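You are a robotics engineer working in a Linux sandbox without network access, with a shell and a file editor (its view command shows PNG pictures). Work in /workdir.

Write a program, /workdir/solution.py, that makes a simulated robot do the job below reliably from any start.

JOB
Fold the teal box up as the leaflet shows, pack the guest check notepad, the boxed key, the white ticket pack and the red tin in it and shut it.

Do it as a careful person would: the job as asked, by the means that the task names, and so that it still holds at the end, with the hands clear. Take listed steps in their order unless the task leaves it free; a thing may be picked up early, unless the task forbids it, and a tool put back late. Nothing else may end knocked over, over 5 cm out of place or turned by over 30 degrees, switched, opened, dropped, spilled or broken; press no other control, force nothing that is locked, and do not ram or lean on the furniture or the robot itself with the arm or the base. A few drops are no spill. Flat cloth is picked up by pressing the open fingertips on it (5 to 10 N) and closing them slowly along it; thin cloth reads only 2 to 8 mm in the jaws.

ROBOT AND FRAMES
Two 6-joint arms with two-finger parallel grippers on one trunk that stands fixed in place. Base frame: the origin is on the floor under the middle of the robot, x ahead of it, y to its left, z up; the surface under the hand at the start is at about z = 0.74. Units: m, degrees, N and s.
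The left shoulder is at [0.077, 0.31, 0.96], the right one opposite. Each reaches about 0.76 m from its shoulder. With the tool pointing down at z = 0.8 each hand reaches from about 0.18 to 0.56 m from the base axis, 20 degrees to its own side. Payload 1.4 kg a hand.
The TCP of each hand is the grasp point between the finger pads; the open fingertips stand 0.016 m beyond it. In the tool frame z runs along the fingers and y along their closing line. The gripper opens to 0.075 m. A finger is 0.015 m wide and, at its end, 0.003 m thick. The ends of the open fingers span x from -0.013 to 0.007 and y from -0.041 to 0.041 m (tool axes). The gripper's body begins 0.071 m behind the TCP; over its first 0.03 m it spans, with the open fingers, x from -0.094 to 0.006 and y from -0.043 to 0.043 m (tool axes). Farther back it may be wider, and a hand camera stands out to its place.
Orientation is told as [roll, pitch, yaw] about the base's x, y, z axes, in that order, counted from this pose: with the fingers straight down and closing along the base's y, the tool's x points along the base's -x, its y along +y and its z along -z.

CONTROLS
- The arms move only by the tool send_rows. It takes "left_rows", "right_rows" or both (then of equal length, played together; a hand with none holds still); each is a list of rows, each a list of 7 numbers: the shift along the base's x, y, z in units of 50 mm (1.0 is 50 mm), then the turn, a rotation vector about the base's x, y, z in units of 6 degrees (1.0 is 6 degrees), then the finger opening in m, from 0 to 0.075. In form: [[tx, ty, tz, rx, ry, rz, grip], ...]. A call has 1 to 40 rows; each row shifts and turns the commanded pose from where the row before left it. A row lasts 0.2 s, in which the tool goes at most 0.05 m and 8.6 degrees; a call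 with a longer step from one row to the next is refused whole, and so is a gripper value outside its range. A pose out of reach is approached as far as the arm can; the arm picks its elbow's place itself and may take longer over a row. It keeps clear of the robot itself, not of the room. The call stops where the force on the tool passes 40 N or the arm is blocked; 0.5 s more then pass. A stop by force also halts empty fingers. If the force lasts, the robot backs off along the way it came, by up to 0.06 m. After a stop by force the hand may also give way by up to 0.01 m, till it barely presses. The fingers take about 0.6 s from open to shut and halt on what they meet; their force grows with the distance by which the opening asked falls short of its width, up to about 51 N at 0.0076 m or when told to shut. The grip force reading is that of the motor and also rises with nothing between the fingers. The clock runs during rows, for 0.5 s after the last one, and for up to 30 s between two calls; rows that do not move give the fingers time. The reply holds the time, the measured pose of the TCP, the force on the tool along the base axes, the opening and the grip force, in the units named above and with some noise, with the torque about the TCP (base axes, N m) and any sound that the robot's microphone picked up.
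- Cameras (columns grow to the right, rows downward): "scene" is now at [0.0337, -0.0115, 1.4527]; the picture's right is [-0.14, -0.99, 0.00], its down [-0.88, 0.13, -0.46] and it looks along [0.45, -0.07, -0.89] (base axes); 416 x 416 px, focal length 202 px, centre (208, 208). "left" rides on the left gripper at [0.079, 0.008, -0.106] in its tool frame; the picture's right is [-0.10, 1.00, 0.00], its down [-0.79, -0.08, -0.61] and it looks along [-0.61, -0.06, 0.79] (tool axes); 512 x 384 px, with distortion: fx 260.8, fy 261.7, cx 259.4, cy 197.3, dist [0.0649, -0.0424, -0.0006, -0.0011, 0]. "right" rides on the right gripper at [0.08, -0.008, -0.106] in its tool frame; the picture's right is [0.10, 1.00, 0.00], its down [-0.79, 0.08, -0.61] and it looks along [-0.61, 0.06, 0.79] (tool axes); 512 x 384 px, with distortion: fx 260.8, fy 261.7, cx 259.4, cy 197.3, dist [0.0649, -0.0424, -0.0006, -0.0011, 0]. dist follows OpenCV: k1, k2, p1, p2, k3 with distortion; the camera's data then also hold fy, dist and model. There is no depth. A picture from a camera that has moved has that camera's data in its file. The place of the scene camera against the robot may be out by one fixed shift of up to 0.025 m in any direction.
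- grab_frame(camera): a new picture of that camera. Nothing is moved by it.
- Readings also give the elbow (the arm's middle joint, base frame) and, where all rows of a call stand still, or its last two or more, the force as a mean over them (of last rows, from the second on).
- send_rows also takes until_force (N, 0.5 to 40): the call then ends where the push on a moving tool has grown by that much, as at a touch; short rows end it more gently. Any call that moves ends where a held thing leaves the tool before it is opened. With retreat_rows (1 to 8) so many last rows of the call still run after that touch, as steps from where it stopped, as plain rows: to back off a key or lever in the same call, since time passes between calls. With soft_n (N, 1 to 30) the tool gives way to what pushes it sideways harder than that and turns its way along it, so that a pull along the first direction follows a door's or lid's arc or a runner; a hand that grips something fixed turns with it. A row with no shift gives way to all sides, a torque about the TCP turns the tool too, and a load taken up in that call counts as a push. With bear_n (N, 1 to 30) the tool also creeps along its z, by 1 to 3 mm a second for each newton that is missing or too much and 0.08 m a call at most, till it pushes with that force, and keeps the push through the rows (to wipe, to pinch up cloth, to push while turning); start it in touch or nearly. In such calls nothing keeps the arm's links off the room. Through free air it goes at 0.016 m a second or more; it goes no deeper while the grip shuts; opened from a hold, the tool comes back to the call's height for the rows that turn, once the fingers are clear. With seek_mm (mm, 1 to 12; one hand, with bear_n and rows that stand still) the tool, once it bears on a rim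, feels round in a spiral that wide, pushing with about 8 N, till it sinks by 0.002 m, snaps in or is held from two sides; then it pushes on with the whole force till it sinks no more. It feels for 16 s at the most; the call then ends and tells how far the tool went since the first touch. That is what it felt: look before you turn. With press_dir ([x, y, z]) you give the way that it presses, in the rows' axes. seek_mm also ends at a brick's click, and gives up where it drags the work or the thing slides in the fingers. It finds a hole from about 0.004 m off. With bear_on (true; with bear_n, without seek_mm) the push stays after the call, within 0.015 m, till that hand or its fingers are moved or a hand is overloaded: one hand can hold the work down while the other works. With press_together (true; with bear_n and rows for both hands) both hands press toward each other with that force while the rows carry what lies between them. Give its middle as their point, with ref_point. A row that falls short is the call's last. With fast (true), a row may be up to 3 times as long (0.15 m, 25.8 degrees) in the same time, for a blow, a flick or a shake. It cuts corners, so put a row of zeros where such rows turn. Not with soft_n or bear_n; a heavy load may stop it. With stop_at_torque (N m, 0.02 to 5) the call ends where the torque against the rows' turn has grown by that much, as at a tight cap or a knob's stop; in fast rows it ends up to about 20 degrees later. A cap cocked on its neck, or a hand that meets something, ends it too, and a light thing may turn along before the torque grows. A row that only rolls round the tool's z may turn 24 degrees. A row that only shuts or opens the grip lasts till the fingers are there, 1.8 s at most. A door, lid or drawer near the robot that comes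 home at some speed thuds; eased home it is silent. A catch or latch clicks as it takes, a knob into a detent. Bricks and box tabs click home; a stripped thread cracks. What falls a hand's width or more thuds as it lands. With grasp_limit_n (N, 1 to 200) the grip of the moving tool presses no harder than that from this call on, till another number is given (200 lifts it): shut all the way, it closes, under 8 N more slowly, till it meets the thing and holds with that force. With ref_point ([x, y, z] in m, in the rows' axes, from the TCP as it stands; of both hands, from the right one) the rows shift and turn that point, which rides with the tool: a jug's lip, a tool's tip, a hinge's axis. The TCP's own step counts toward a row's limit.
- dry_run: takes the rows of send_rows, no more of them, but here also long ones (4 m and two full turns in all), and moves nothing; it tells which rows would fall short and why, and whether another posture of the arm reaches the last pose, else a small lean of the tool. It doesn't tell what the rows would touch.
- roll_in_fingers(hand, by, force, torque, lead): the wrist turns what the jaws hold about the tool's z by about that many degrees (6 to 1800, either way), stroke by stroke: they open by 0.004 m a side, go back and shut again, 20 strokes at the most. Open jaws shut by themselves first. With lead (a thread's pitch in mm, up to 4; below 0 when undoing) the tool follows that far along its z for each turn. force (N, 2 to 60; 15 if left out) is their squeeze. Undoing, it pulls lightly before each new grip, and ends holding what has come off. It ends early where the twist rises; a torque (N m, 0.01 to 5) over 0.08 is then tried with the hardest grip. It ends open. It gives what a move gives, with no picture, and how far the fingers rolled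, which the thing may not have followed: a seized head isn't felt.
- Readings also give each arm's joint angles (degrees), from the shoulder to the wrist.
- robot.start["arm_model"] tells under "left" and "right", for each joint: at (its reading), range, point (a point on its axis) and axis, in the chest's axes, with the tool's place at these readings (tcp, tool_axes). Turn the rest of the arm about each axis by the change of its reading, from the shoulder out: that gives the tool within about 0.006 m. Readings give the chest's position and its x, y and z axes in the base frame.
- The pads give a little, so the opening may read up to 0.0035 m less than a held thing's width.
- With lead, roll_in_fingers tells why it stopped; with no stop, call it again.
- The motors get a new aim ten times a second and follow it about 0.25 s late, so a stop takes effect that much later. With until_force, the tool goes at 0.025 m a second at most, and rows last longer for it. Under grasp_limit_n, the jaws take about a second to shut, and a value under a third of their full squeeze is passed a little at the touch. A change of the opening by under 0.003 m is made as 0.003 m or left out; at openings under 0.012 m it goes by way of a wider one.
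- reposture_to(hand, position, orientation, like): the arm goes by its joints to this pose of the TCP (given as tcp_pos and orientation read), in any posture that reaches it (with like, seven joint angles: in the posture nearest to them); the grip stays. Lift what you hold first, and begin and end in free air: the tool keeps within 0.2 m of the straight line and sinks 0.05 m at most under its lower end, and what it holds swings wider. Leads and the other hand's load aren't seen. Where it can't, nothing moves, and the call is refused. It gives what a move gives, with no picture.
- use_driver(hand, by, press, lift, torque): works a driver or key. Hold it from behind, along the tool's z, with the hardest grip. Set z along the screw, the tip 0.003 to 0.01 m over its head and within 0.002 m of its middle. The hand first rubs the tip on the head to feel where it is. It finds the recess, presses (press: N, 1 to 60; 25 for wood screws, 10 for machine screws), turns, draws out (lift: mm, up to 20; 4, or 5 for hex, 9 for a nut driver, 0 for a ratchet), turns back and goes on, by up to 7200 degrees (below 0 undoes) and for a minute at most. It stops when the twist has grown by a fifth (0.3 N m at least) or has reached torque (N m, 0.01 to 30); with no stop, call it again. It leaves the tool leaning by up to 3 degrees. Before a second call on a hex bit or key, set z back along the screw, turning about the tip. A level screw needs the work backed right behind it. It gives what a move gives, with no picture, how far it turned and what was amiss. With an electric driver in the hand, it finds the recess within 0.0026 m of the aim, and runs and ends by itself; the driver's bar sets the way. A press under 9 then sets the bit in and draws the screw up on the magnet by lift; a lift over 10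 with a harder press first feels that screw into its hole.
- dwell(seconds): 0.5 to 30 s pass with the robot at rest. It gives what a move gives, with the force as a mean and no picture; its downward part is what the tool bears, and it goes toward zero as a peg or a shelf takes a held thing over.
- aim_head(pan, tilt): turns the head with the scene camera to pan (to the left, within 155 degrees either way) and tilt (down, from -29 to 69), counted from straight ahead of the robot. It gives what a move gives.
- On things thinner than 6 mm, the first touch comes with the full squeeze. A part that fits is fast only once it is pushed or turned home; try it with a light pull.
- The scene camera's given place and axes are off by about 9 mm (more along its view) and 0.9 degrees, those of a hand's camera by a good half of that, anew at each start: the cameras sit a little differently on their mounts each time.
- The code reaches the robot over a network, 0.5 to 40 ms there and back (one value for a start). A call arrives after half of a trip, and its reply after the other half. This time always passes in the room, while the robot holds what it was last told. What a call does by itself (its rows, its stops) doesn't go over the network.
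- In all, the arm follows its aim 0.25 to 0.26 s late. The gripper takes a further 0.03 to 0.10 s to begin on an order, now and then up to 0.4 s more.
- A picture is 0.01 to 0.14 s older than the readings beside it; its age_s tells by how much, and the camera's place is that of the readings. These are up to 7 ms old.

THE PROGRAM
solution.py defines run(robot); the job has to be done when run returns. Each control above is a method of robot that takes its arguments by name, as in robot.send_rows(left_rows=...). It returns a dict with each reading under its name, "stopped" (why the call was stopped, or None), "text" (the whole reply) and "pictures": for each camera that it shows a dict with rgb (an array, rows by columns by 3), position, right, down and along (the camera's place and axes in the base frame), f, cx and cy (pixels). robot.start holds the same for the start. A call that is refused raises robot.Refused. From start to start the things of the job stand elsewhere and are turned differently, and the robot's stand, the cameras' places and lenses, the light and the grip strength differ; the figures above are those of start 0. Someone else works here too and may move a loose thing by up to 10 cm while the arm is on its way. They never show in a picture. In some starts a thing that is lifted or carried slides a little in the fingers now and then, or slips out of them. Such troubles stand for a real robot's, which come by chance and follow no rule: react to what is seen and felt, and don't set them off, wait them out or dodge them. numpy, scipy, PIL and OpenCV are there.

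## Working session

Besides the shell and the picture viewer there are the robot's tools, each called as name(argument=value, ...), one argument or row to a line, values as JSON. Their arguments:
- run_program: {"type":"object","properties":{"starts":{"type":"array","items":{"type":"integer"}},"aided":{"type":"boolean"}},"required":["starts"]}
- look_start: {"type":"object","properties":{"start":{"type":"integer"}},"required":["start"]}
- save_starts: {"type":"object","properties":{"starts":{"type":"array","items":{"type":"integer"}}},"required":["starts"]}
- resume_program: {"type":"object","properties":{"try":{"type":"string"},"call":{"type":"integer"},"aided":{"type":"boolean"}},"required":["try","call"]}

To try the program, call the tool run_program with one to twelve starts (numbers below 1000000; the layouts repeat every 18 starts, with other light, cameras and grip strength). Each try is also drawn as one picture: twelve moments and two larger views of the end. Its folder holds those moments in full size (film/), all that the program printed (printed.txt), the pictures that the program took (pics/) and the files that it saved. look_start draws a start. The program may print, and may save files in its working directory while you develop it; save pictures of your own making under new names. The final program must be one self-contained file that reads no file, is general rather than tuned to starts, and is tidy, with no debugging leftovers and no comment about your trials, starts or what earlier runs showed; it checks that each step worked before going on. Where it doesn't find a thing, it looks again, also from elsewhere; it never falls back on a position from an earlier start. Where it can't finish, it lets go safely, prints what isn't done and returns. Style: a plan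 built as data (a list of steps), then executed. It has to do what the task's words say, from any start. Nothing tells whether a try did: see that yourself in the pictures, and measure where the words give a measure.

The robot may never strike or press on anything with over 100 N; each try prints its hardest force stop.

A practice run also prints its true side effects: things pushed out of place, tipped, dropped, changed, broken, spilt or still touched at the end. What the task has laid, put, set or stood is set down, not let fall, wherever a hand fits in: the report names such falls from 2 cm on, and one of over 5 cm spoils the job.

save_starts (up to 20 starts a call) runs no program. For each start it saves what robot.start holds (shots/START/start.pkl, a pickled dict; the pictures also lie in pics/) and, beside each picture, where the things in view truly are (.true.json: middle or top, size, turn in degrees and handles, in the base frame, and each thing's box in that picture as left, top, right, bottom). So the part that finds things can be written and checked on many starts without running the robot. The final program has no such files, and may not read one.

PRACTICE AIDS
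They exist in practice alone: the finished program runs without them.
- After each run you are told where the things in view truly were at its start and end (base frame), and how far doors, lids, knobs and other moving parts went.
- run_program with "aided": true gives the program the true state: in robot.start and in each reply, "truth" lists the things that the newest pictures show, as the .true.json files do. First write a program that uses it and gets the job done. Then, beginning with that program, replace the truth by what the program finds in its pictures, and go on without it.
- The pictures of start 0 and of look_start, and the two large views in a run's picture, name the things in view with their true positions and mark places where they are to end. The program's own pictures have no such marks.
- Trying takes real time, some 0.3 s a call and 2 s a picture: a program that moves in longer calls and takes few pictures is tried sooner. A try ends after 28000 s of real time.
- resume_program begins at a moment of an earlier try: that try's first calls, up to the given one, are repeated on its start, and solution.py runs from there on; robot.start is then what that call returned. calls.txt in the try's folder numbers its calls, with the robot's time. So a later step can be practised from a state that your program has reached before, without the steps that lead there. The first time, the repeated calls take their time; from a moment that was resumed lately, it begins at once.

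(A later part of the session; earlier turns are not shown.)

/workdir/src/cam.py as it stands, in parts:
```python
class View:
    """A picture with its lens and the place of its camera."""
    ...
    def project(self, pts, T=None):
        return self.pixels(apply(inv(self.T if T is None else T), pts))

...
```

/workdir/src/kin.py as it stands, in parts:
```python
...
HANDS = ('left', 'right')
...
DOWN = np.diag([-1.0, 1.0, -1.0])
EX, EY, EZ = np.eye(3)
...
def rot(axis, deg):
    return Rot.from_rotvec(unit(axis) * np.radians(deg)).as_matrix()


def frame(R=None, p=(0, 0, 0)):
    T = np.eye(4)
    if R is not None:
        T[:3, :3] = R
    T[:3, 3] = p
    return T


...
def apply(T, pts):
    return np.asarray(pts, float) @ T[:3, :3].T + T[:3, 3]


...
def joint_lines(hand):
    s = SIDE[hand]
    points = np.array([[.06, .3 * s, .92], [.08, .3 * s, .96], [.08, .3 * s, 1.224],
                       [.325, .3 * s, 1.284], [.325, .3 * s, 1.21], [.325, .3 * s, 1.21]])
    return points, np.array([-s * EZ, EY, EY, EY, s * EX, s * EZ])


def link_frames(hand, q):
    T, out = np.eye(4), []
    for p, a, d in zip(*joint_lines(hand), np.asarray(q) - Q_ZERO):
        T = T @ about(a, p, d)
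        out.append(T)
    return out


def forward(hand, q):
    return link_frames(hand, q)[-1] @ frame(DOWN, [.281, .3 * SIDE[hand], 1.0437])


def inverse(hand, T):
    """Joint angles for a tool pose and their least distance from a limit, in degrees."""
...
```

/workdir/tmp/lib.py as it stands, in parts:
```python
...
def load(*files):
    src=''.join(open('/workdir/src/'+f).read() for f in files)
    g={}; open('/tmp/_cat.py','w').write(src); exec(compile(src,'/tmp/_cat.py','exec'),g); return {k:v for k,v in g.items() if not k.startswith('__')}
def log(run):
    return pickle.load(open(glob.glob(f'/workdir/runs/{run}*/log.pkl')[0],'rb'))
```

View /workdir/start0/pics/000_scene.png

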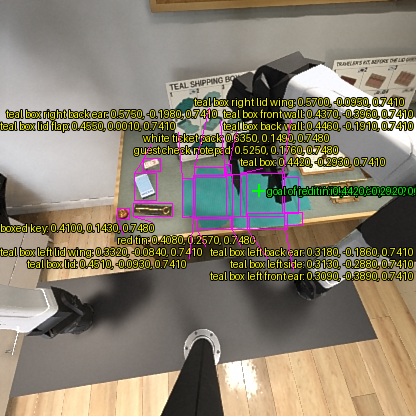

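```bash
cd /workdir; cat tmp/lib.py tmp/mont.py tmp/flatfit.py tmp/errfit.py; cat src/e6.py; ls shots/0 shots/0/pics; cat shots/0/pics/*scene*.true.json | head -c 5000
```

```text
import sys,pickle,glob,os
def load(*files):
    src=''.join(open('/workdir/src/'+f).read() for f in files)
    g={}; open('/tmp/_cat.py','w').write(src); exec(compile(src,'/tmp/_cat.py','exec'),g); return {k:v for k,v in g.items() if not k.startswith('__')}
def log(run):
    return pickle.load(open(glob.glob(f'/workdir/runs/{run}*/log.pkl')[0],'rb'))
import sys,cv2,numpy as np,glob
# usage: mont.py out cols scale files...
out,cols,sc=sys.argv[1],int(sys.argv[2]),float(sys.argv[3])
ims=[]
for f in sys.argv[4:]:
    im=cv2.imread(f); s=sc*512/max(im.shape[:2]); im=cv2.resize(im,None,fx=s,fy=s,interpolation=cv2.INTER_AREA if s<1 else cv2.INTER_CUBIC)
    cv2.putText(im,f.split('/')[-1][:-4],(3,14),0,.5,(0,255,255),1);ims.append(im)
H=max(i.shape[0] for i in ims);W=max(i.shape[1] for i in ims)
ims=[cv2.copyMakeBorder(i,0,H-i.shape[0],0,W-i.shape[1],0) for i in ims]
while len(ims)%cols: ims.append(ims[0]*0)
cv2.imwrite(out,np.vstack([np.hstack(ims[i:i+cols]) for i in range(0,len(ims),cols)]))
from lib import *
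globals().update(load('kin.py','cam.py','box.py'))
from scipy.optimize import least_squares
from scipy import ndimage as ni
def samples():
    half=[(0,INNER_END),(.0955,INNER_END),(.0985,INNER_Y),None,(.1035,-EAR_END),(.144,-EAR_END),(.1545,-.113),(.1545,-EAR_Y),None,(.156,-EAR_Y),(.156,EAR_Y),None,(.1545,EAR_Y),(.1545,.113),(.144,EAR_END),(.112,EAR_END),None,(.1135, .1405), (.126, .1535), (.137, .170), (WING_X, .189), (WING_X, .2487), (LID_X, .2675),None,(.094,LID_END),(.081,FLAP_END),(0,FLAP_END)]
    P,N,K,I=[],[],[],[]
    def add(a,b,kind,i):
        for s in(-1,1):
            A,Bp=np.array(a)*[s,1],np.array(b)*[s,1];n=max(int(np.linalg.norm(Bp-A)/.005),1);d=unit(Bp-A)
            for t in (np.arange(n)+.5)/n:
                P.append([*(A+t*(Bp-A)),0]);N.append([d[1]*s,-d[0]*s,0]);K.append(kind);I.append(i)
    for i,(a,b) in enumerate(zip(half,half[1:])):
        if a and b: add(a,b,0,i)
    for i,(a,b) in enumerate([((HX,-.07),(HX,.07)),((0,-HY),(.03,-HY)),((0,HY),(.097,HY)),((0,LID_Y),(.093,LID_Y)),((0,LID_END),(.09,LID_END)),((LID_X,.14),(LID_X,.265)),((.106,EAR_Y),(.15,EAR_Y)),((.106,-EAR_Y),(.15,-EAR_Y)),((.1022,.078),(.1022,.127)),((.1022,-.078),(.1022,-.127)),((.041,-.0712),(.072,-.0712))]): add(a,b,1,100+i)
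    return map(np.array,(P,N,K,I))
P,N,K,I=samples()
def pert(x): return frame(Rot.from_rotvec(x[3:]*.05).as_matrix(),x[:3]*.01)
def fit(v,B,x=np.zeros(6)):
    im=v.rgb.astype(np.float32)
    sm=cv2.GaussianBlur(im,(0,0),.7)
    teal=(sm[...,1]+sm[...,2]-2*sm[...,0])/(sm.sum(2)+20)
    g=np.log(sm[...,1]+10); dark=sm.max(2)<55
    for it,(w,sig) in enumerate([(30,8),(20,5),(12,3),(8,2),(5,1),(4,.7),(3,.5),(3,.5)]):
        T=B@pert(x);uv=v.project(apply(T,P));n=v.project(apply(T,P+N*.001))-uv
        t=v.project(apply(T,P+np.cross(N,EZ)*.001))-uv;t/=np.linalg.norm(t,axis=1)[:,None]+1e-9
        n-=t*(n*t).sum(1)[:,None];scale=np.linalg.norm(n,axis=1)+1e-9;n/=scale[:,None]
        o=np.arange(-w-4,w+4.1,.5);S=uv[:,None]+n[:,None]*o[:,None]
        ok=(uv[:,0]>4)&(uv[:,0]<v.rgb.shape[1]-5)&(uv[:,1]>4)&(uv[:,1]<v.rgb.shape[0]-5)
        def prof(a): return np.mean([ni.map_coordinates(a,[S[...,1]+k*t[:,1:],S[...,0]+k*t[:,:1]],order=1,mode='nearest') for k in(-1.5,0,1.5)],0)
        pt,pg,pd=prof(teal),prof(g),prof(dark*1.)
        e=-ni.gaussian_filter1d(pt,2,axis=1,order=1)*(ni.maximum_filter1d(pd,13,axis=1)<.3)*(np.roll(pt,6,1)>.2)
        r=ni.gaussian_filter1d(pg,2.5,axis=1,order=2)*(ni.minimum_filter1d(pt,13,axis=1)>.12)*(ni.maximum_filter1d(pd,13,axis=1)<.3)
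        sc=np.where(K[:,None]==0,e/.012,r/.0012)[:,8:-8];j=sc[:,1:-1].argmax(1)+1;a=np.arange(len(j))
        y0,y1,y2=sc[a,j-1],sc[a,j],sc[a,j+1];d=o[8:-8][j]+.5*np.clip(.5*(y0-y2)/(y0-2*y1+y2-1e-9),-1,1)
        ok&=(y1>1)&((K==0)|(w<=5))
        tg=uv+n*d[:,None]
        f=lambda x:np.r_[((v.project(apply(B@pert(x),P[ok]))-tg[ok])*n[ok]).sum(1),x*.1]
        s=least_squares(f,x,loss='cauchy',f_scale=sig);x=s.x
    res=-f(x)[:-6];J=s.jac
    return x,res/scale[ok],I[ok],np.median(abs(res)),J.T@J
if __name__=='__main__':
    L=log('004');B=frame(rot(EZ,-18),[.387,-.188,.742]);R={};out=[]
    for k,r in enumerate(L):
        if r['tag']=='shot':
            v=View(r['pictures'][r['cam']]);x,res,ii,m,H=fit(v,B)
            print(r['cam'],x.round(2),len(res),round(m,2),np.sqrt(np.diag(np.linalg.inv(H))).round(2)[[0,3]])
            if m<.5 and r['cam']!='scene':
                for a,b in zip(ii,res): R.setdefault(a,[]).append(b)
                out.append((k,x,H))
    print({int(k):(round(float(np.median(v)),2),len(v)) for k,v in sorted(R.items())})
    pickle.dump(out,open('fit004.pkl','wb'))
from flatfit import *
np.set_printoptions(precision=2,suppress=True,linewidth=200)
L=log('004');B=frame(rot(EZ,-18),[.387,-.188,.742]);F=pickle.load(open('fit004.pkl','rb'))
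def torques(h,q):
    fr=link_frames(h,q);s=SIDE[h];pts,ax=joint_lines(h)
    com=[(1,[.08,.3*s,1.09],1.47),(2,[.2,.3*s,1.278],.98),(3,[.36,.3*s,1.27],.47),(4,[.325,.3*s,1.21],.4),(5,[.3,.3*s,1.14],.75)]
    t=np.zeros(6)
    for j in range(6):
        p=apply(fr[j],pts[j]);a=fr[j][:3,:3]@ax[j]
        for l,c,m in com:
            if l>=j: t[j]+=a@np.cross(apply(fr[l],c)-p,[0,0,-9.81*m])
    return t
for h in HANDS:
    D=[]
    for k,x,H in F:
        r=L[k]
        if r['cam']!=h: continue
        v=View(r['pictures'][h]);q=np.array(r[h+'_joint angles'])[[0,1,3,4,5,6]]
        Tt=frame(Rot.from_euler('xyz',r[h+'_orientation'],degrees=True).as_matrix()@DOWN,r[h+'_tcp_pos'])
        q=inverse(h,Tt)[0]
        qp=np.array(L[k-2][h+'_joint angles'])[[0,1,3,4,5,6]]
        D.append((q,inv(Tt)@v.T,inv(B@pert(x))@v.T,H,torques(h,q),v.T,x,np.sign(q-qp)))
    for mode in ['off','off+sag','off+sag+bl','off+sag+bl+dir']:
        def model(p,d):
            dq=p[:6].copy()
            if 'sag' in mode: dq+=p[15:21]*d[4]
            if 'bl' in mode: dq+=p[21:27]*np.tanh(d[4]/.05)
            if 'dir' in mode: dq+=p[27:33]*d[7]
            T=forward(h,d[0]+dq)
            return T, T@d[1]@frame(Rot.from_rotvec(np.radians(p[9:12])).as_matrix(),p[6:9]/1000)
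        def errs(p):
            Bx=B@frame(rot(EZ,p[14]),[p[12]/1000,p[13]/1000,0]);o=[]
            for d in D:
                T,C=model(p,d);E=inv(B)@d[5]@inv(C)@Bx
                o.append(np.r_[E[:3,3]/.01,Rot.from_matrix(E[:3,:3]).as_rotvec()/.05]-d[6])
            return np.array(o)
        def f(p):
            e=errs(p)
            return np.r_[np.concatenate([np.linalg.cholesky(np.linalg.inv(np.linalg.inv(d[3])+np.eye(6)*.03**2)).T@x for d,x in zip(D,e)]),p[:6]/3,p[6:9]/4,p[9:12]/.5,p[12:14]/.5,p[14]/.4,p[15:]/2]
        s=least_squares(f,np.zeros(33),loss='soft_l1',f_scale=2);p=s.x;e=errs(p)
        print(h,mode,'cost',round(s.cost),'med mm',np.median(abs(e[:,:3]),0)*10,'deg',np.median(abs(e[:,3:]),0)*2.86)
        print('   off',p[:6],'cam',p[6:12],'box',p[12:15],'\n   sag',p[15:21],'bl',p[21:27],'dir',p[27:])
    print(np.array([np.r_[(model(p,d)[0][:3,3]-forward(h,d[0])[:3,3])*1000,turn_between(forward(h,d[0]),model(p,d)[0]),d[4]] for d in D[:6]]))


def main(rig):
    np.set_printoptions(precision=4, suppress=True)
    s = 1
    S = {}
    def look():
        rig.shot('right')
        S['B'] = true_box(rig) @ frame(None, [.004, 0, 0])
    look()
    def RR(tilt):
        return S['B'][:3, :3] @ rot(EY, -s * tilt) @ rot(EZ, 90) @ DOWN
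    sgn = np.sign((RR(0).T @ S['B'][:3, :3] @ EX)[1]) * s
    def P(x, z, tilt, g):
        return tip(RR(tilt), apply(S['B'], [s * x, 0, z]), (0, -sgn * g / 2, .016))
    def show(tag):
        g = rig.last['right_finger_gap']
        T = inv(S['B']) @ rig.pose('right')
        rig.shot('right')
        t = truth(rig)
        print(tag, 't', rig.last['clock'], 'in', apply(T, (0, -sgn * g / 2, .016))[::2], 'side', t['teal box right side']['now'], t['teal box']['centre'], t['teal box']['tilt'], rig.last['right_contact_force'], g, rig.last['right_wrist_torque'])
        return t['teal box right side']['now']
    show('start')
    def release():
        rig.move(right=P(.10, .003, -15, 0.002), step=.01, rest=1)
        rig.move(right=P(.085, .006, 0, .06), grip={'right': .06}, step=.01, rest=2)
        show('open')
        look()
    for t, hold in ((20, 0), (20, 10), (20, 30), (30, 30), (30, 60)):
        rig.move(right=P(.099, .003, -10, 0), grip={'right': 0.0}, grasp_limit_n=200, step=.005, rest=2)
        rig.move(right=P(.099, -.004, t, 0), step=.01, rest=2)
        show(f'tilt {t} hold {hold}')
        for k in range(hold // 10):
            rig.robot.dwell(seconds=10)
        release()
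    rig.move(right=P(.099, .003, -10, 0), grip={'right': 0.0}, step=.005, rest=2)
    for t in (0, 10, 20, 25, 30, 35, 40, 45, 50, 55):
        rig.move(right=P(.099, -.01, t, 0), step=.01, rest=3)
        show(f'tilt {t}')
    release()
    for k in range(3):
        rig.robot.dwell(seconds=30)
    show('later')
shots/0:
pics
start.pkl

shots/0/pics:
000_left.json
000_left.png
000_left.true.json
000_right.json
000_right.png
000_right.true.json
000_scene.json
000_scene.png
000_scene.true.json
{"time_s": 0.0, "things": [{"name": "teal box", "centre": [0.442, -0.293, 0.741], "size": [0.202, 0.149, 0.002], "yaw": -3.0, "tilt": 0, "foot_top_z": [0.74, 0.742], "box": [240, 173, 284, 216]}, {"name": "guest check notepad", "centre": [0.525, 0.176, 0.748], "size": [0.054, 0.108, 0.016], "yaw": 109.0, "tilt": 0, "foot_top_z": [0.74, 0.756], "box": [134, 173, 156, 200]}, {"name": "teal box inside", "top": [0.442, -0.292, 0.742], "size": [0.176, 0.116], "yaw": -3.0}, {"name": "boxed key", "centre": [0.41, 0.143, 0.748], "size": [0.146, 0.038, 0.016], "yaw": -101.0, "tilt": 0, "foot_top_z": [0.74, 0.756], "box": [133, 203, 172, 216]}, {"name": "white ticket pack", "centre": [0.635, 0.149, 0.748], "size": [0.032, 0.064, 0.016], "yaw": 20.0, "tilt": 0, "foot_top_z": [0.74, 0.756], "box": [143, 158, 160, 171]}, {"name": "red tin", "centre": [0.408, 0.257, 0.748], "size": [0.04, 0.04, 0.016], "yaw": 173.0, "tilt": 0, "foot_top_z": [0.74, 0.756], "box": [117, 208, 129, 219]}, {"name": "teal box left back ear", "centre": [0.318, -0.186, 0.741], "handles": [[0.33, -0.164, 0.741]], "moves": "turns", "axis": [1.0, -0.05, 0.0], "pivot": [0.316, -0.215, 0.741], "now": 0.0, "shut_open": [90.0, 0.0], "box": [232, 216, 249, 229]}, {"name": "teal box left lid wing", "centre": [0.332, -0.084, 0.741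], "handles": [[0.314, -0.069, 0.741]], "moves": "turns", "axis": [0.05, 1.0, 0.0], "pivot": [0.354, -0.088, 0.741], "now": 0.0, "shut_open": [90.0, 0.0], "box": [197, 216, 231, 229]}, {"name": "teal box left side", "centre": [0.313, -0.288, 0.741], "moves": "turns", "axis": [0.05, 1.0, 0.0], "pivot": [0.341, -0.289, 0.741], "now": 0.0, "shut_open": [90.0, 0.0], "box": [247, 213, 287, 229]}, {"name": "teal box back wall", "centre": [0.446, -0.191, 0.741], "moves": "turns", "axis": [1.0, -0.05, 0.0], "pivot": [0.445, -0.219, 0.741], "now": -0.0, "shut_open": [90.0, 0.0], "box": [226, 174, 246, 216]}, {"name": "teal box lid", "centre": [0.451, -0.093, 0.741], "moves": "turns", "axis": [1.0, -0.05, 0.0], "pivot": [0.448, -0.164, 0.741], "now": 0.0, "shut_open": [90.0, 0.0], "box": [193, 175, 232, 218]}, {"name": "teal box left front ear", "centre": [0.309, -0.389, 0.741], "handles": [[0.319, -0.412, 0.741]], "moves": "turns", "axis": [-1.0, 0.05, 0.0], "pivot": [0.31, -0.36, 0.741], "now": -0.0, "shut_open": [90.0, 0.0], "box": [284, 212, 302, 225]}, {"name": "teal box lid flap", "centre": [0.455, 0.001, 0.741], "handles": [[0.456, 0.018, 0.741]], "moves": "turns", "axis": [1.0, -0.05, 0.0], "pivot": [0.454, -0.022, 0.741], "now": -0.0, "shut_open": [90.0, 0.0], "box": [182, 178, 195, 217]}, {"name": "teal box front wall", "centre": [0.437, -0.396, 0.741], "moves": "turns", "axis": [-1.0, 0.05, 0.0], "pivot": [0.438, -0.368, 0.741], "now": -0.0, "shut_open": [90.0, 0.0], "box": [282, 177, 298, 213]}, {"name": "teal box right back ear", "centre": [0.575, -0.198, 0.741], "handles": [[0.571, -0.175, 0.741]], "moves": "turns", "axis": [1.0, -0.05, 0.0], "pivot": [0.574, -0.227, 0.741], "now": 0.0, "shut_open": [90.0, 0.0], "box": [224, 164, 231, 174]}, {"name": "teal box right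 lid wing", "centre": [0.57, -0.095, 0.741], "handles": [[0.589, -0.082, 0.741]], "moves": "turns", "axis": [-0.05, -1.0, 0.0], "pivot": [0.548, -0.097, 0.741], "now": 0.0, "shut_open": [90.0, 0.0], "box": [194, 167, 225, 177]}]}
```

```bash
cd /workdir; ls runs/003_start0 runs/003_start0/pics runs/004_start15/pics runs/011_start15 | head -120; cat runs/011_start15/calls.txt | head -20
```

```text
runs/003_start0:
calls.txt
film
film.png
pics
printed.txt
solution.py

runs/003_start0/pics:
000_left.json
000_left.png
000_right.json
000_right.png
000_scene.json
000_scene.png
003_right.json
003_right.png
005_right.json
005_right.png
008_right.json
008_right.png
010_right.json
010_right.png
012_scene.json
012_scene.png

runs/004_start15/pics:
000_left.json
000_left.png
000_right.json
000_right.png
000_scene.json
000_scene.png
002_scene.json
002_scene.png
004_right.json
004_right.png
007_right.json
007_right.png
009_right.json
009_right.png
011_right.json
011_right.png
014_right.json
014_right.png
016_right.json
016_right.png
019_right.json
019_right.png
021_right.json
021_right.png
024_right.json
024_right.png
026_right.json
026_right.png
029_right.json
029_right.png
031_right.json
031_right.png
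034_right.json
034_right.png
036_right.json
036_right.png
039_right.json
039_right.png
041_right.json
041_right.png
045_left.json
045_left.png
048_left.json
048_left.png
050_left.json
050_left.png
052_left.json
052_left.png
055_left.json
055_left.png
057_left.json
057_left.png
059_left.json
059_left.png
062_left.json
062_left.png
064_left.json
064_left.png
067_left.json
067_left.png
069_left.json
069_left.png
072_left.json
072_left.png
074_left.json
074_left.png
076_left.json
076_left.png
079_left.json
079_left.png
081_left.json
081_left.png

runs/011_start15:
calls.txt
film
film.png
log.pkl
pics
printed.txt
solution.py
1 1.5 s send_rows
2 1.6 s grab_frame
3 4.5 s send_rows
4 7.1 s send_rows
5 7.1 s grab_frame
6 8.8 s send_rows
7 8.9 s grab_frame
8 9.8 s send_rows
9 9.9 s grab_frame
10 10.6 s send_rows
11 10.6 s grab_frame
12 11.4 s send_rows
13 11.4 s grab_frame
14 15.0 s send_rows
15 15.1 s grab_frame
16 16.6 s send_rows
17 16.6 s grab_frame
18 17.6 s send_rows
19 17.6 s grab_frame
20 18.8 s send_rows
```

```bash
cd /workdir; python3 tmp/mont.py tmp/a.png 2 1.6 runs/003_start0/pics/003_right.png runs/003_start0/pics/005_right.png runs/003_start0/pics/008_right.png runs/003_start0/pics/010_right.png
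```

```text
(no output)
```

View /workdir/tmp/a.png

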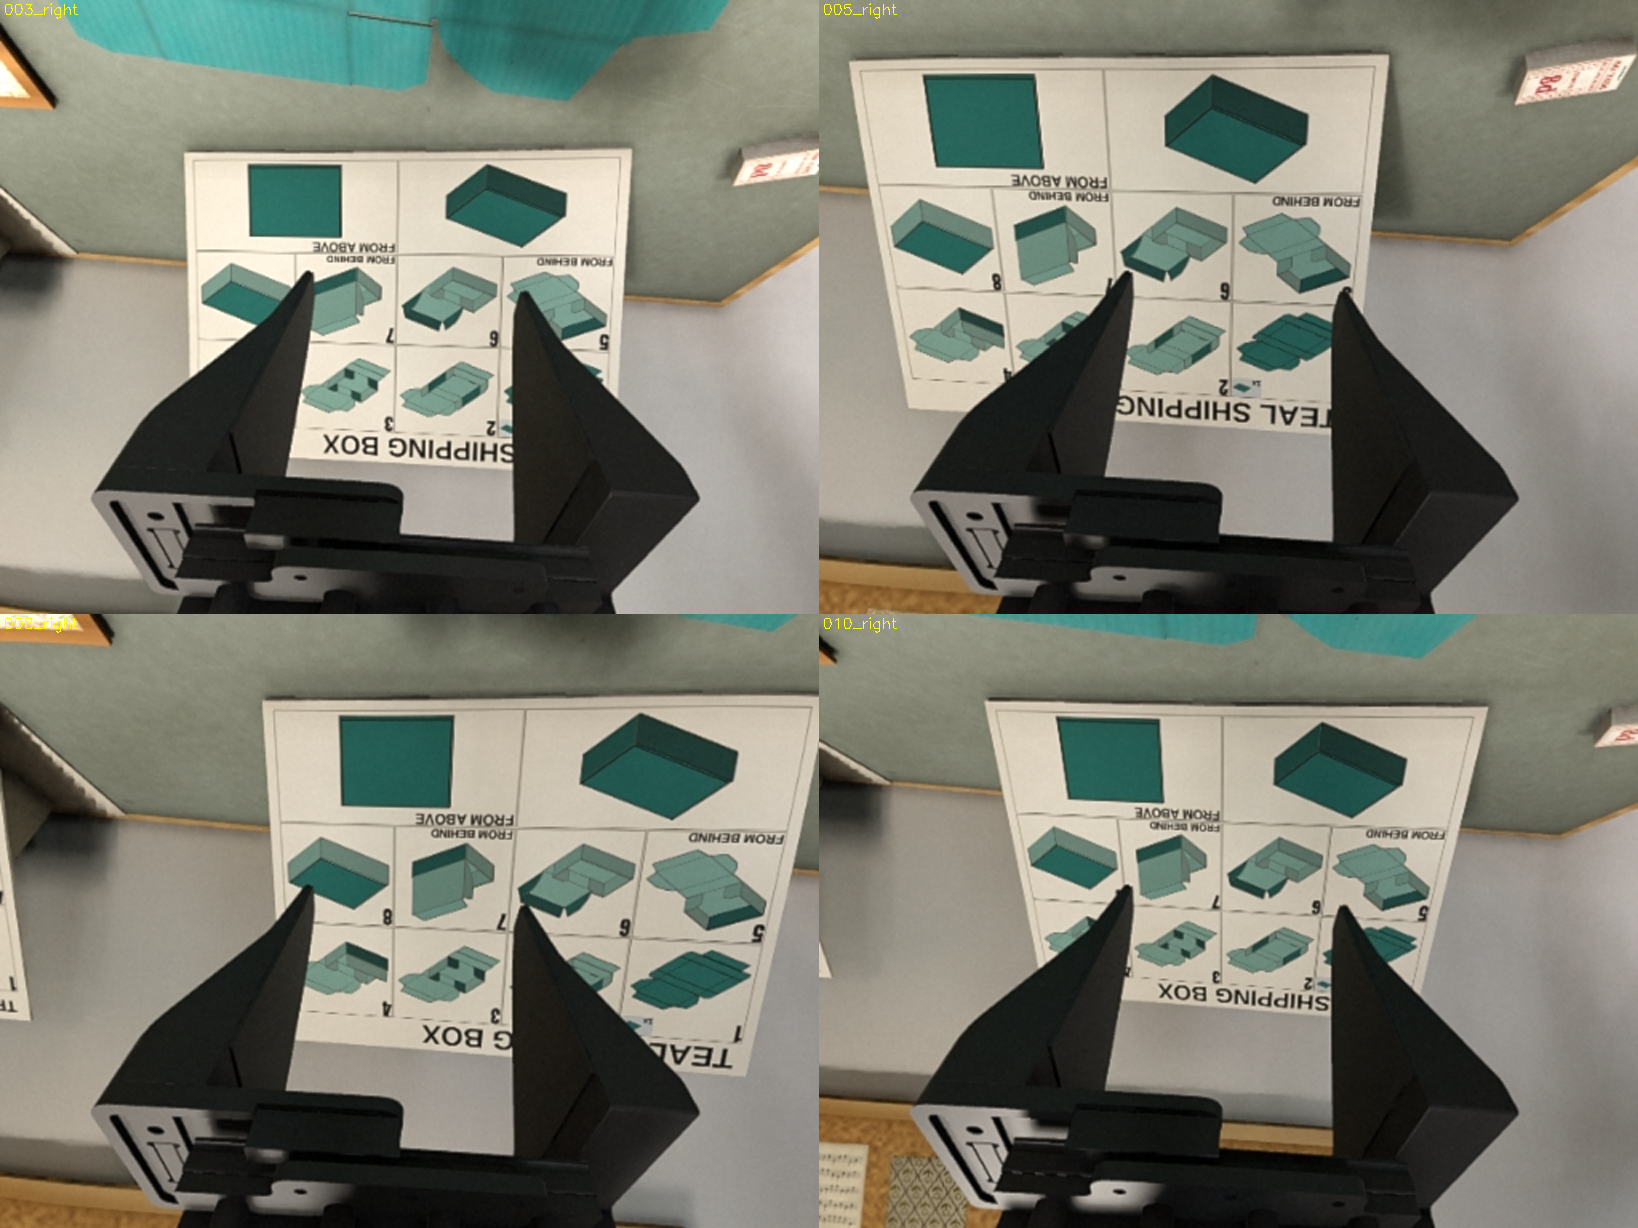

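```bash
cd /workdir/tmp; cat maps.py; cat > lay.py <<'E'
from lib import *
import json,numpy as np
for k in range(18):
    T={}
    for c in('scene','left','right'):
        for t in json.load(open(f'../shots/{k}/pics/000_{c}.true.json'))['things']: T[t['name']]=t
    b=T['teal box']
    print(k,'box',b['centre'][:2],b['yaw'],'|',*[f"{n.split()[-1][:4]} {T[n]['centre'][0]:.2f},{T[n]['centre'][1]:.2f},{T[n]['yaw']:.0f}" if n in T else n+'?' for n in('guest check notepad','boxed key','white ticket pack','red tin')],'|',[ (n,T[n].get('centre',[0,0])[:2]) for n in T if not n.startswith('teal') and n not in('guest check notepad','boxed key','white ticket pack','red tin')][:3])
E
python3 lay.py; python3 maps.py
```

```text
from lib import *
globals().update(load('kin.py','cam.py'))
ims=[]
for i in range(18):
    d=pickle.load(open(f'/workdir/shots/{i}/start.pkl','rb'));v=View(d['pictures']['scene'])
    im=v.flatten(frame(None,[0,0,.74]),np.arange(.85,.05,-.0035),np.arange(.45,-.75,-.0035))
    for s in(1,-1): cv2.circle(im,(int((.45-.3*s)/.0035),int(.79/.0035)),int(.55/.0035),(255,0,0) if s>0 else (0,0,255),1)
    cv2.putText(im,str(i),(3,15),0,.6,(255,255,0),2);ims.append(im)
ims+=[ims[0]*0]*2
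cv2.imwrite('a.png',np.vstack([np.hstack(ims[i:i+4]) for i in range(0,20,4)])[...,::-1])
0 box [0.442, -0.293] -3.0 | note 0.53,0.18,109 key 0.41,0.14,-101 pack 0.64,0.15,20 tin 0.41,0.26,173 | []
1 box [0.343, -0.285] 16.0 | note 0.36,0.09,-176 key 0.24,0.06,-81 pack 0.50,0.05,26 tin 0.49,-0.05,-142 | []
2 box [0.429, -0.271] 21.0 | note 0.49,0.12,7 key 0.37,0.10,131 pack 0.57,0.02,139 tin 0.67,0.03,-118 | []
3 box [0.401, -0.252] 6.0 | note 0.55,0.14,-83 key 0.37,0.18,-108 pack 0.57,0.24,32 tin 0.51,0.06,-13 | []
4 box [0.395, -0.255] -18.0 | note 0.47,0.19,6 key 0.37,0.24,102 pack 0.54,0.30,-84 tin 0.56,0.09,-35 | []
5 box [0.424, -0.185] -167.0 | note 0.52,0.14,-79 key 0.36,0.15,172 pack 0.65,0.15,156 tin 0.63,0.07,-110 | []
6 box [0.387, -0.209] -169.0 | note 0.50,0.14,115 key 0.34,0.12,-60 pack 0.62,0.13,110 tin 0.50,0.00,-44 | []
7 box [0.447, -0.277] -9.0 | note 0.47,0.11,116 key 0.34,0.01,90 pack 0.71,0.14,96 tin 0.60,0.15,-18 | []
8 box [0.376, -0.389] 2.0 | note 0.38,0.04,139 key 0.62,0.06,48 pack 0.50,0.13,-98 tin 0.52,-0.06,4 | []
9 box [0.486, -0.332] 38.0 | note 0.55,0.13,-171 key 0.40,0.09,91 pack 0.68,0.04,-118 tin 0.52,0.01,-148 | []
10 box [0.37, -0.303] 23.0 | note 0.45,0.14,-171 key 0.30,0.18,-86 pack 0.55,0.19,117 tin 0.23,0.11,-7 | []
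11 box [0.461, -0.283] 1.0 | note 0.45,0.15,33 key 0.33,0.18,-72 pack 0.65,0.21,34 tin 0.55,0.23,-85 | []
12 box [0.342, -0.277] -9.0 | note 0.56,0.02,-119 key 0.25,0.08,-99 pack 0.40,0.13,80 tin 0.24,-0.06,-145 | []
13 box [0.405, -0.343] 3.0 | note 0.37,0.12,31 key 0.26,0.08,-89 pack 0.46,0.02,-9 tin 0.51,0.14,125 | [('leaflet', [0.659, -0.155])]
14 box [0.384, -0.247] 1.0 | note 0.37,0.16,-19 key 0.37,0.27,173 pack 0.54,0.11,-123 tin 0.46,0.17,98 | []
15 box [0.387, -0.188] -18.0 | note 0.44,0.12,-90 key 0.32,0.12,63 pack 0.61,0.14,91 tin 0.60,0.23,119 | []
16 box [0.43, -0.277] 15.0 | note 0.46,0.15,-28 key 0.33,0.16,-73 pack 0.55,0.19,160 tin 0.67,0.08,168 | []
17 box [0.402, -0.272] 18.0 | note 0.43,0.20,-15 key 0.32,0.17,-65 pack 0.57,0.21,-99 tin 0.55,0.07,68 | []
```

View /workdir/tmp/a.png

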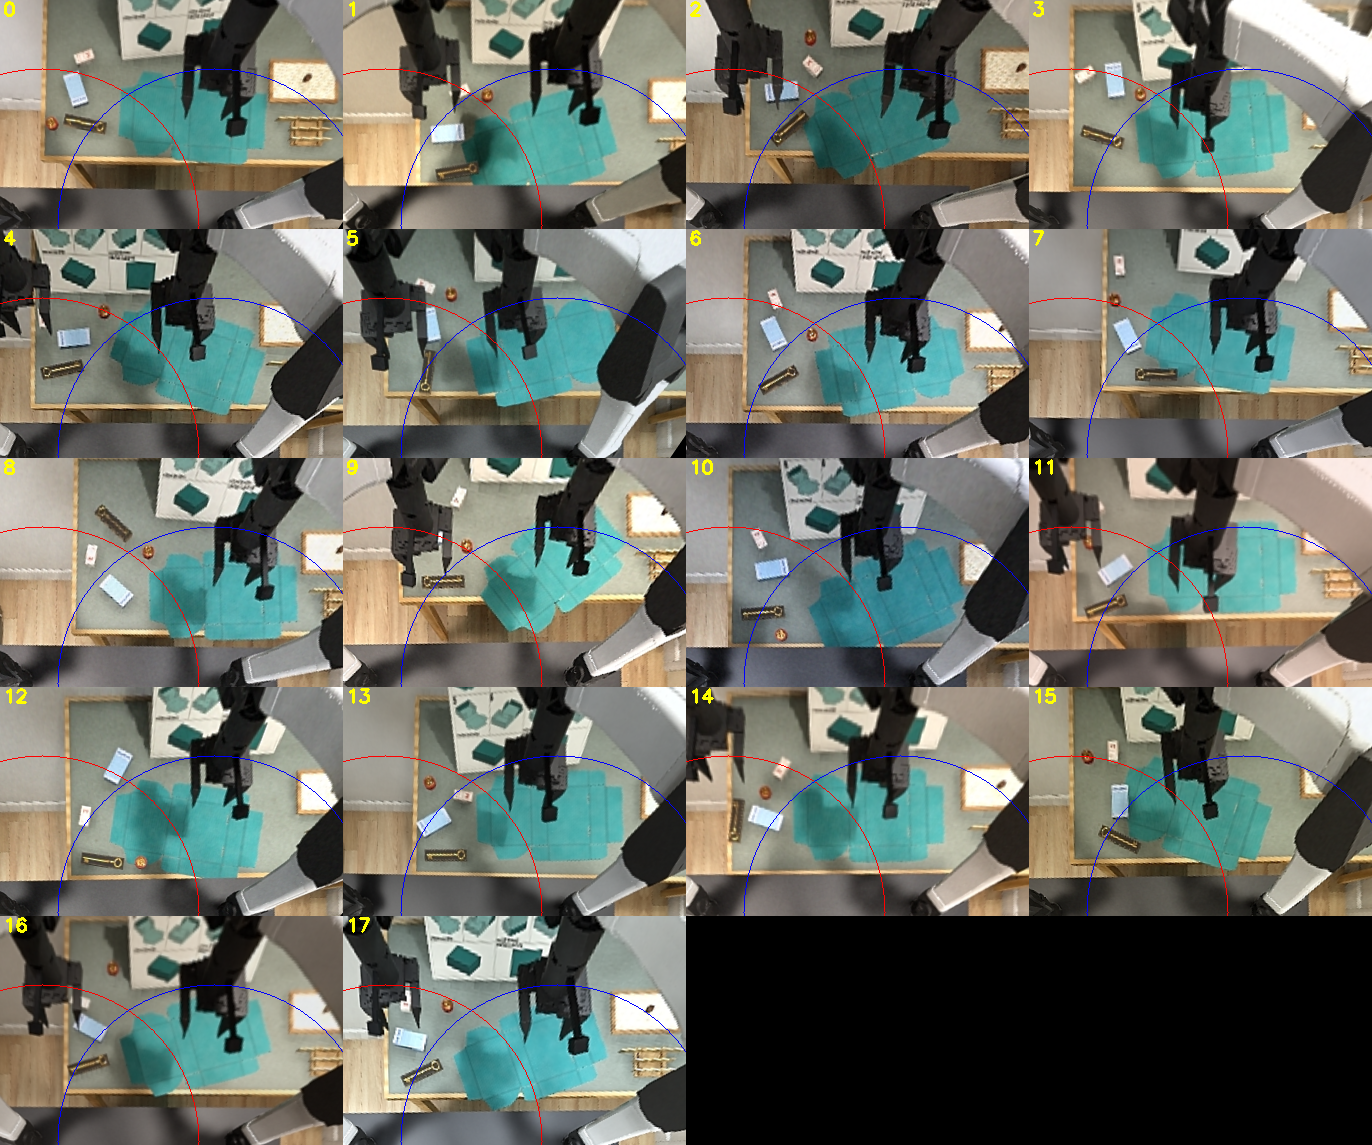

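```bash
cd /workdir/tmp; cat tab.py | head -30; cat > reach.py <<'E'
from lib import *
globals().update(load('kin.py'))
for spin in (0,90):
  for z in (.74,.78):
    print('spin',spin,'z',z)
    out=[]
    for r in np.arange(.12,.80,.04):
        ok=[]
        for t in range(-70,91,2):
            R=rot(EY,-t)@rot(EZ,spin)@DOWN
            T=frame(R,np.array([.06+r,-.3,z])-R@[0,0,.016])
            if inverse('right',T)[1]>3: ok.append(t)
        out.append(f'{r:.2f}:{ok[0]}..{ok[-1]}' if ok else f'{r:.2f}:-')
    print(' '.join(out))
E
python3 reach.py; ls ../runs/011_start15/film
```

```text
import json,numpy as np,pickle
np.set_printoptions(precision=4,suppress=True,linewidth=200)
parts={}
for i in range(18):
    T={}
    for c in ['scene','left','right']:
        for t in json.load(open(f'shots/{i}/pics/000_{c}.true.json'))['things']:
            T[t['name']]=t
    b=T['teal box']
    s=f"{i:2d} box {b['centre']} {b['size']} yaw {b['yaw']} |"
    for n in ['guest check notepad','boxed key','white ticket pack','red tin']:
        if n in T: s+=f" {n[:5]} {T[n]['centre'][:2]} {T[n]['yaw']}"
    print(s)
    others=[n for n in T if not n.startswith('teal') and n not in ['guest check notepad','boxed key','white ticket pack','red tin']]
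    if others: print(others)
    a=np.radians(b['yaw']);R=np.array([[np.cos(a),np.sin(a),0],[-np.sin(a),np.cos(a),0],[0,0,1]])
    for n,t in T.items():
        if 'pivot' in t:
            parts.setdefault(n,[]).append(np.r_[R@(np.array(t['centre'])-b['centre']),R@(np.array(t['pivot'])-b['centre']),R@np.array(t['axis']),t['shut_open'],t['now'], R@(np.array(t['handles'][0])-b['centre']) if 'handles' in t else [0,0,0]])
        elif 'size' in t: parts.setdefault(n,[]).append(np.array(t['size']))
for n,v in parts.items():
    v=np.array(v);print(n,len(v),v.mean(0),v.std(0).max())
spin 0 z 0.74
0.12:-70..12 0.16:-66..20 0.20:-56..28 0.24:-48..36 0.28:-40..48 0.32:-34..56 0.36:-26..60 0.40:-18..64 0.44:-10..68 0.48:0..72 0.52:8..76 0.56:18..82 0.60:26..86 0.64:36..90 0.68:46..90 0.72:58..90 0.76:80..86
spin 0 z 0.78
0.12:-70..18 0.16:-62..24 0.20:-54..32 0.24:-46..40 0.28:-38..48 0.32:-30..60 0.36:-24..64 0.40:-16..68 0.44:-8..72 0.48:0..76 0.52:10..80 0.56:18..84 0.60:26..88 0.64:36..90 0.68:46..90 0.72:56..90 0.76:74..90
spin 90 z 0.74
0.12:-70..90 0.16:-66..90 0.20:-58..20 0.24:-50..30 0.28:-44..42 0.32:-38..50 0.36:-30..54 0.40:-24..58 0.44:-18..64 0.48:-10..68 0.52:-2..74 0.56:8..78 0.60:16..86 0.64:26..90 0.68:36..90 0.72:50..90 0.76:-
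spin 90 z 0.78
0.12:-70..90 0.16:-62..90 0.20:-54..24 0.24:-46..32 0.28:-40..40 0.32:-34..54 0.36:-28..58 0.40:-22..62 0.44:-16..66 0.48:-8..72 0.52:0..76 0.56:8..80 0.60:18..86 0.64:26..90 0.68:36..90 0.72:48..90 0.76:68..86
00_39s.png
01_50s.png
02_66s.png
03_77s.png
04_94s.png
05_115s.png
06_146s.png
07_175s.png
08_224s.png
09_259s.png
10_341s.png
11_372s.png
```

View /workdir/runs/011_start15/film.png

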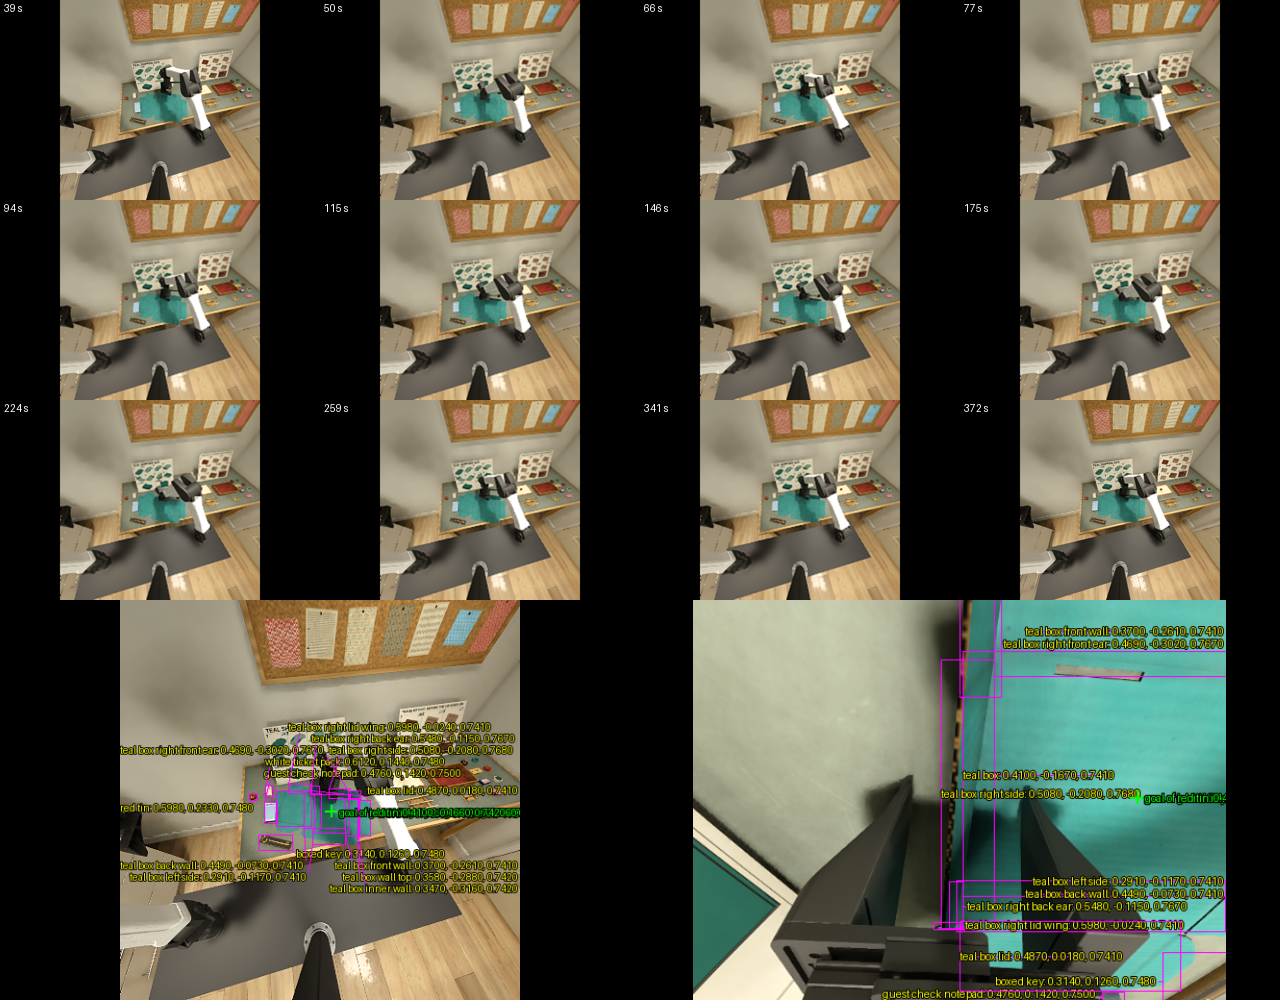

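```bash
cd /workdir
cat > src/body.py <<'E'


def block(xs, ys, zs):
    return np.array([[x, y, z] for x in xs for y in ys for z in zs])


def hand_parts(gap):
    """Corners of the convex parts of a hand, in its tool frame."""
    slices = [(.016, -.005, .003), (0, -.016, .0045), (-.025, -.041, .012), (-.05, -.062, .026), (-.062, -.062, .026)]
    fingers = [np.vstack([block((x, .007), (s * gap / 2, s * (gap / 2 + thick)), (z,)) for z, x, thick in pair])
               for s in (-1, 1) for pair in zip(slices, slices[1:])]
    return fingers + [block((-.094, .007), (-.045, .045), (-.058, -.10)), block((-.08, -.008), (-.036, .036), (-.10, -.2)),
                      block((-.01, .075), (-.012, .012), (-.11, -.135)), block((.062, .102), (-.03, .03), (-.095, -.135))]


def arm_parts(hand, q, gap):
    """Corners of the convex parts of a whole arm, in the base frame."""
    links, (points, _) = link_frames(hand, q), joint_lines(hand)
    shoulder, elbow, wrist, _, hub = (apply(links[j], points[j]) for j in (1, 2, 3, 4, 5))
    motor = apply(links[3], points[4] + [.07, 0, 0])
    ball = np.vstack([np.eye(3), -np.eye(3), block((-.6, .6), (-.6, .6), (-.6, .6))])
    rods = [np.vstack([a + ball * r, b + ball * r])
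            for a, b, r in ((shoulder, elbow, .055), (elbow, wrist, .06), (wrist, hub, .05), (hub, motor, .045))]
    return [apply(forward(hand, q), part) for part in hand_parts(gap)] + rods
E
cd tmp; cat > ov.py <<'E'
from lib import *
globals().update(load('kin.py','cam.py','body.py'))
OFF = {'left': [-0.48,0.11,1.12,-2.45,-1.74,0.58], 'right': [1.27,-0.79,0.71,-2.69,1.82,-3.63]}
def ov(r,cam,off):
    v=View(r['pictures'][cam]);im=cv2.resize(v.rgb,None,fx=1.6,fy=1.6)
    for h in HANDS:
        q=np.array(r[h+'_joint angles'])[[0,1,3,4,5,6]]
        Tt=frame(Rot.from_euler('xyz',r[h+'_orientation'],degrees=True).as_matrix()@DOWN,r[h+'_tcp_pos']);q=inverse(h,Tt)[0]
        if cam=='scene' and off: q=q+OFF[h]
        for p in arm_parts(h,q,r[h+'_finger_gap']):
            uv=v.project(p)
            if uv.min()>-3000: cv2.polylines(im,[cv2.convexHull((uv*1.6).astype(np.int32))],True,(255,255,0),1)
    return cv2.copyMakeBorder(im,0,670-im.shape[0],0,820-im.shape[1],0)
L=log('004');S=[r for r in L if r['tag']=='shot'];d=pickle.load(open('../shots/15/start.pkl','rb'))
L2=log('011');S2=[r for r in L2 if r['tag']=='shot']
cv2.imwrite('a.png',np.vstack([np.hstack([ov(d,'scene',1),ov(S[3],'right',0)]),np.hstack([ov(S2[1],'right',0),ov(S[-3],'left',0)])])[...,::-1])
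E
python3 ov.py
```

```text
(no output)
```

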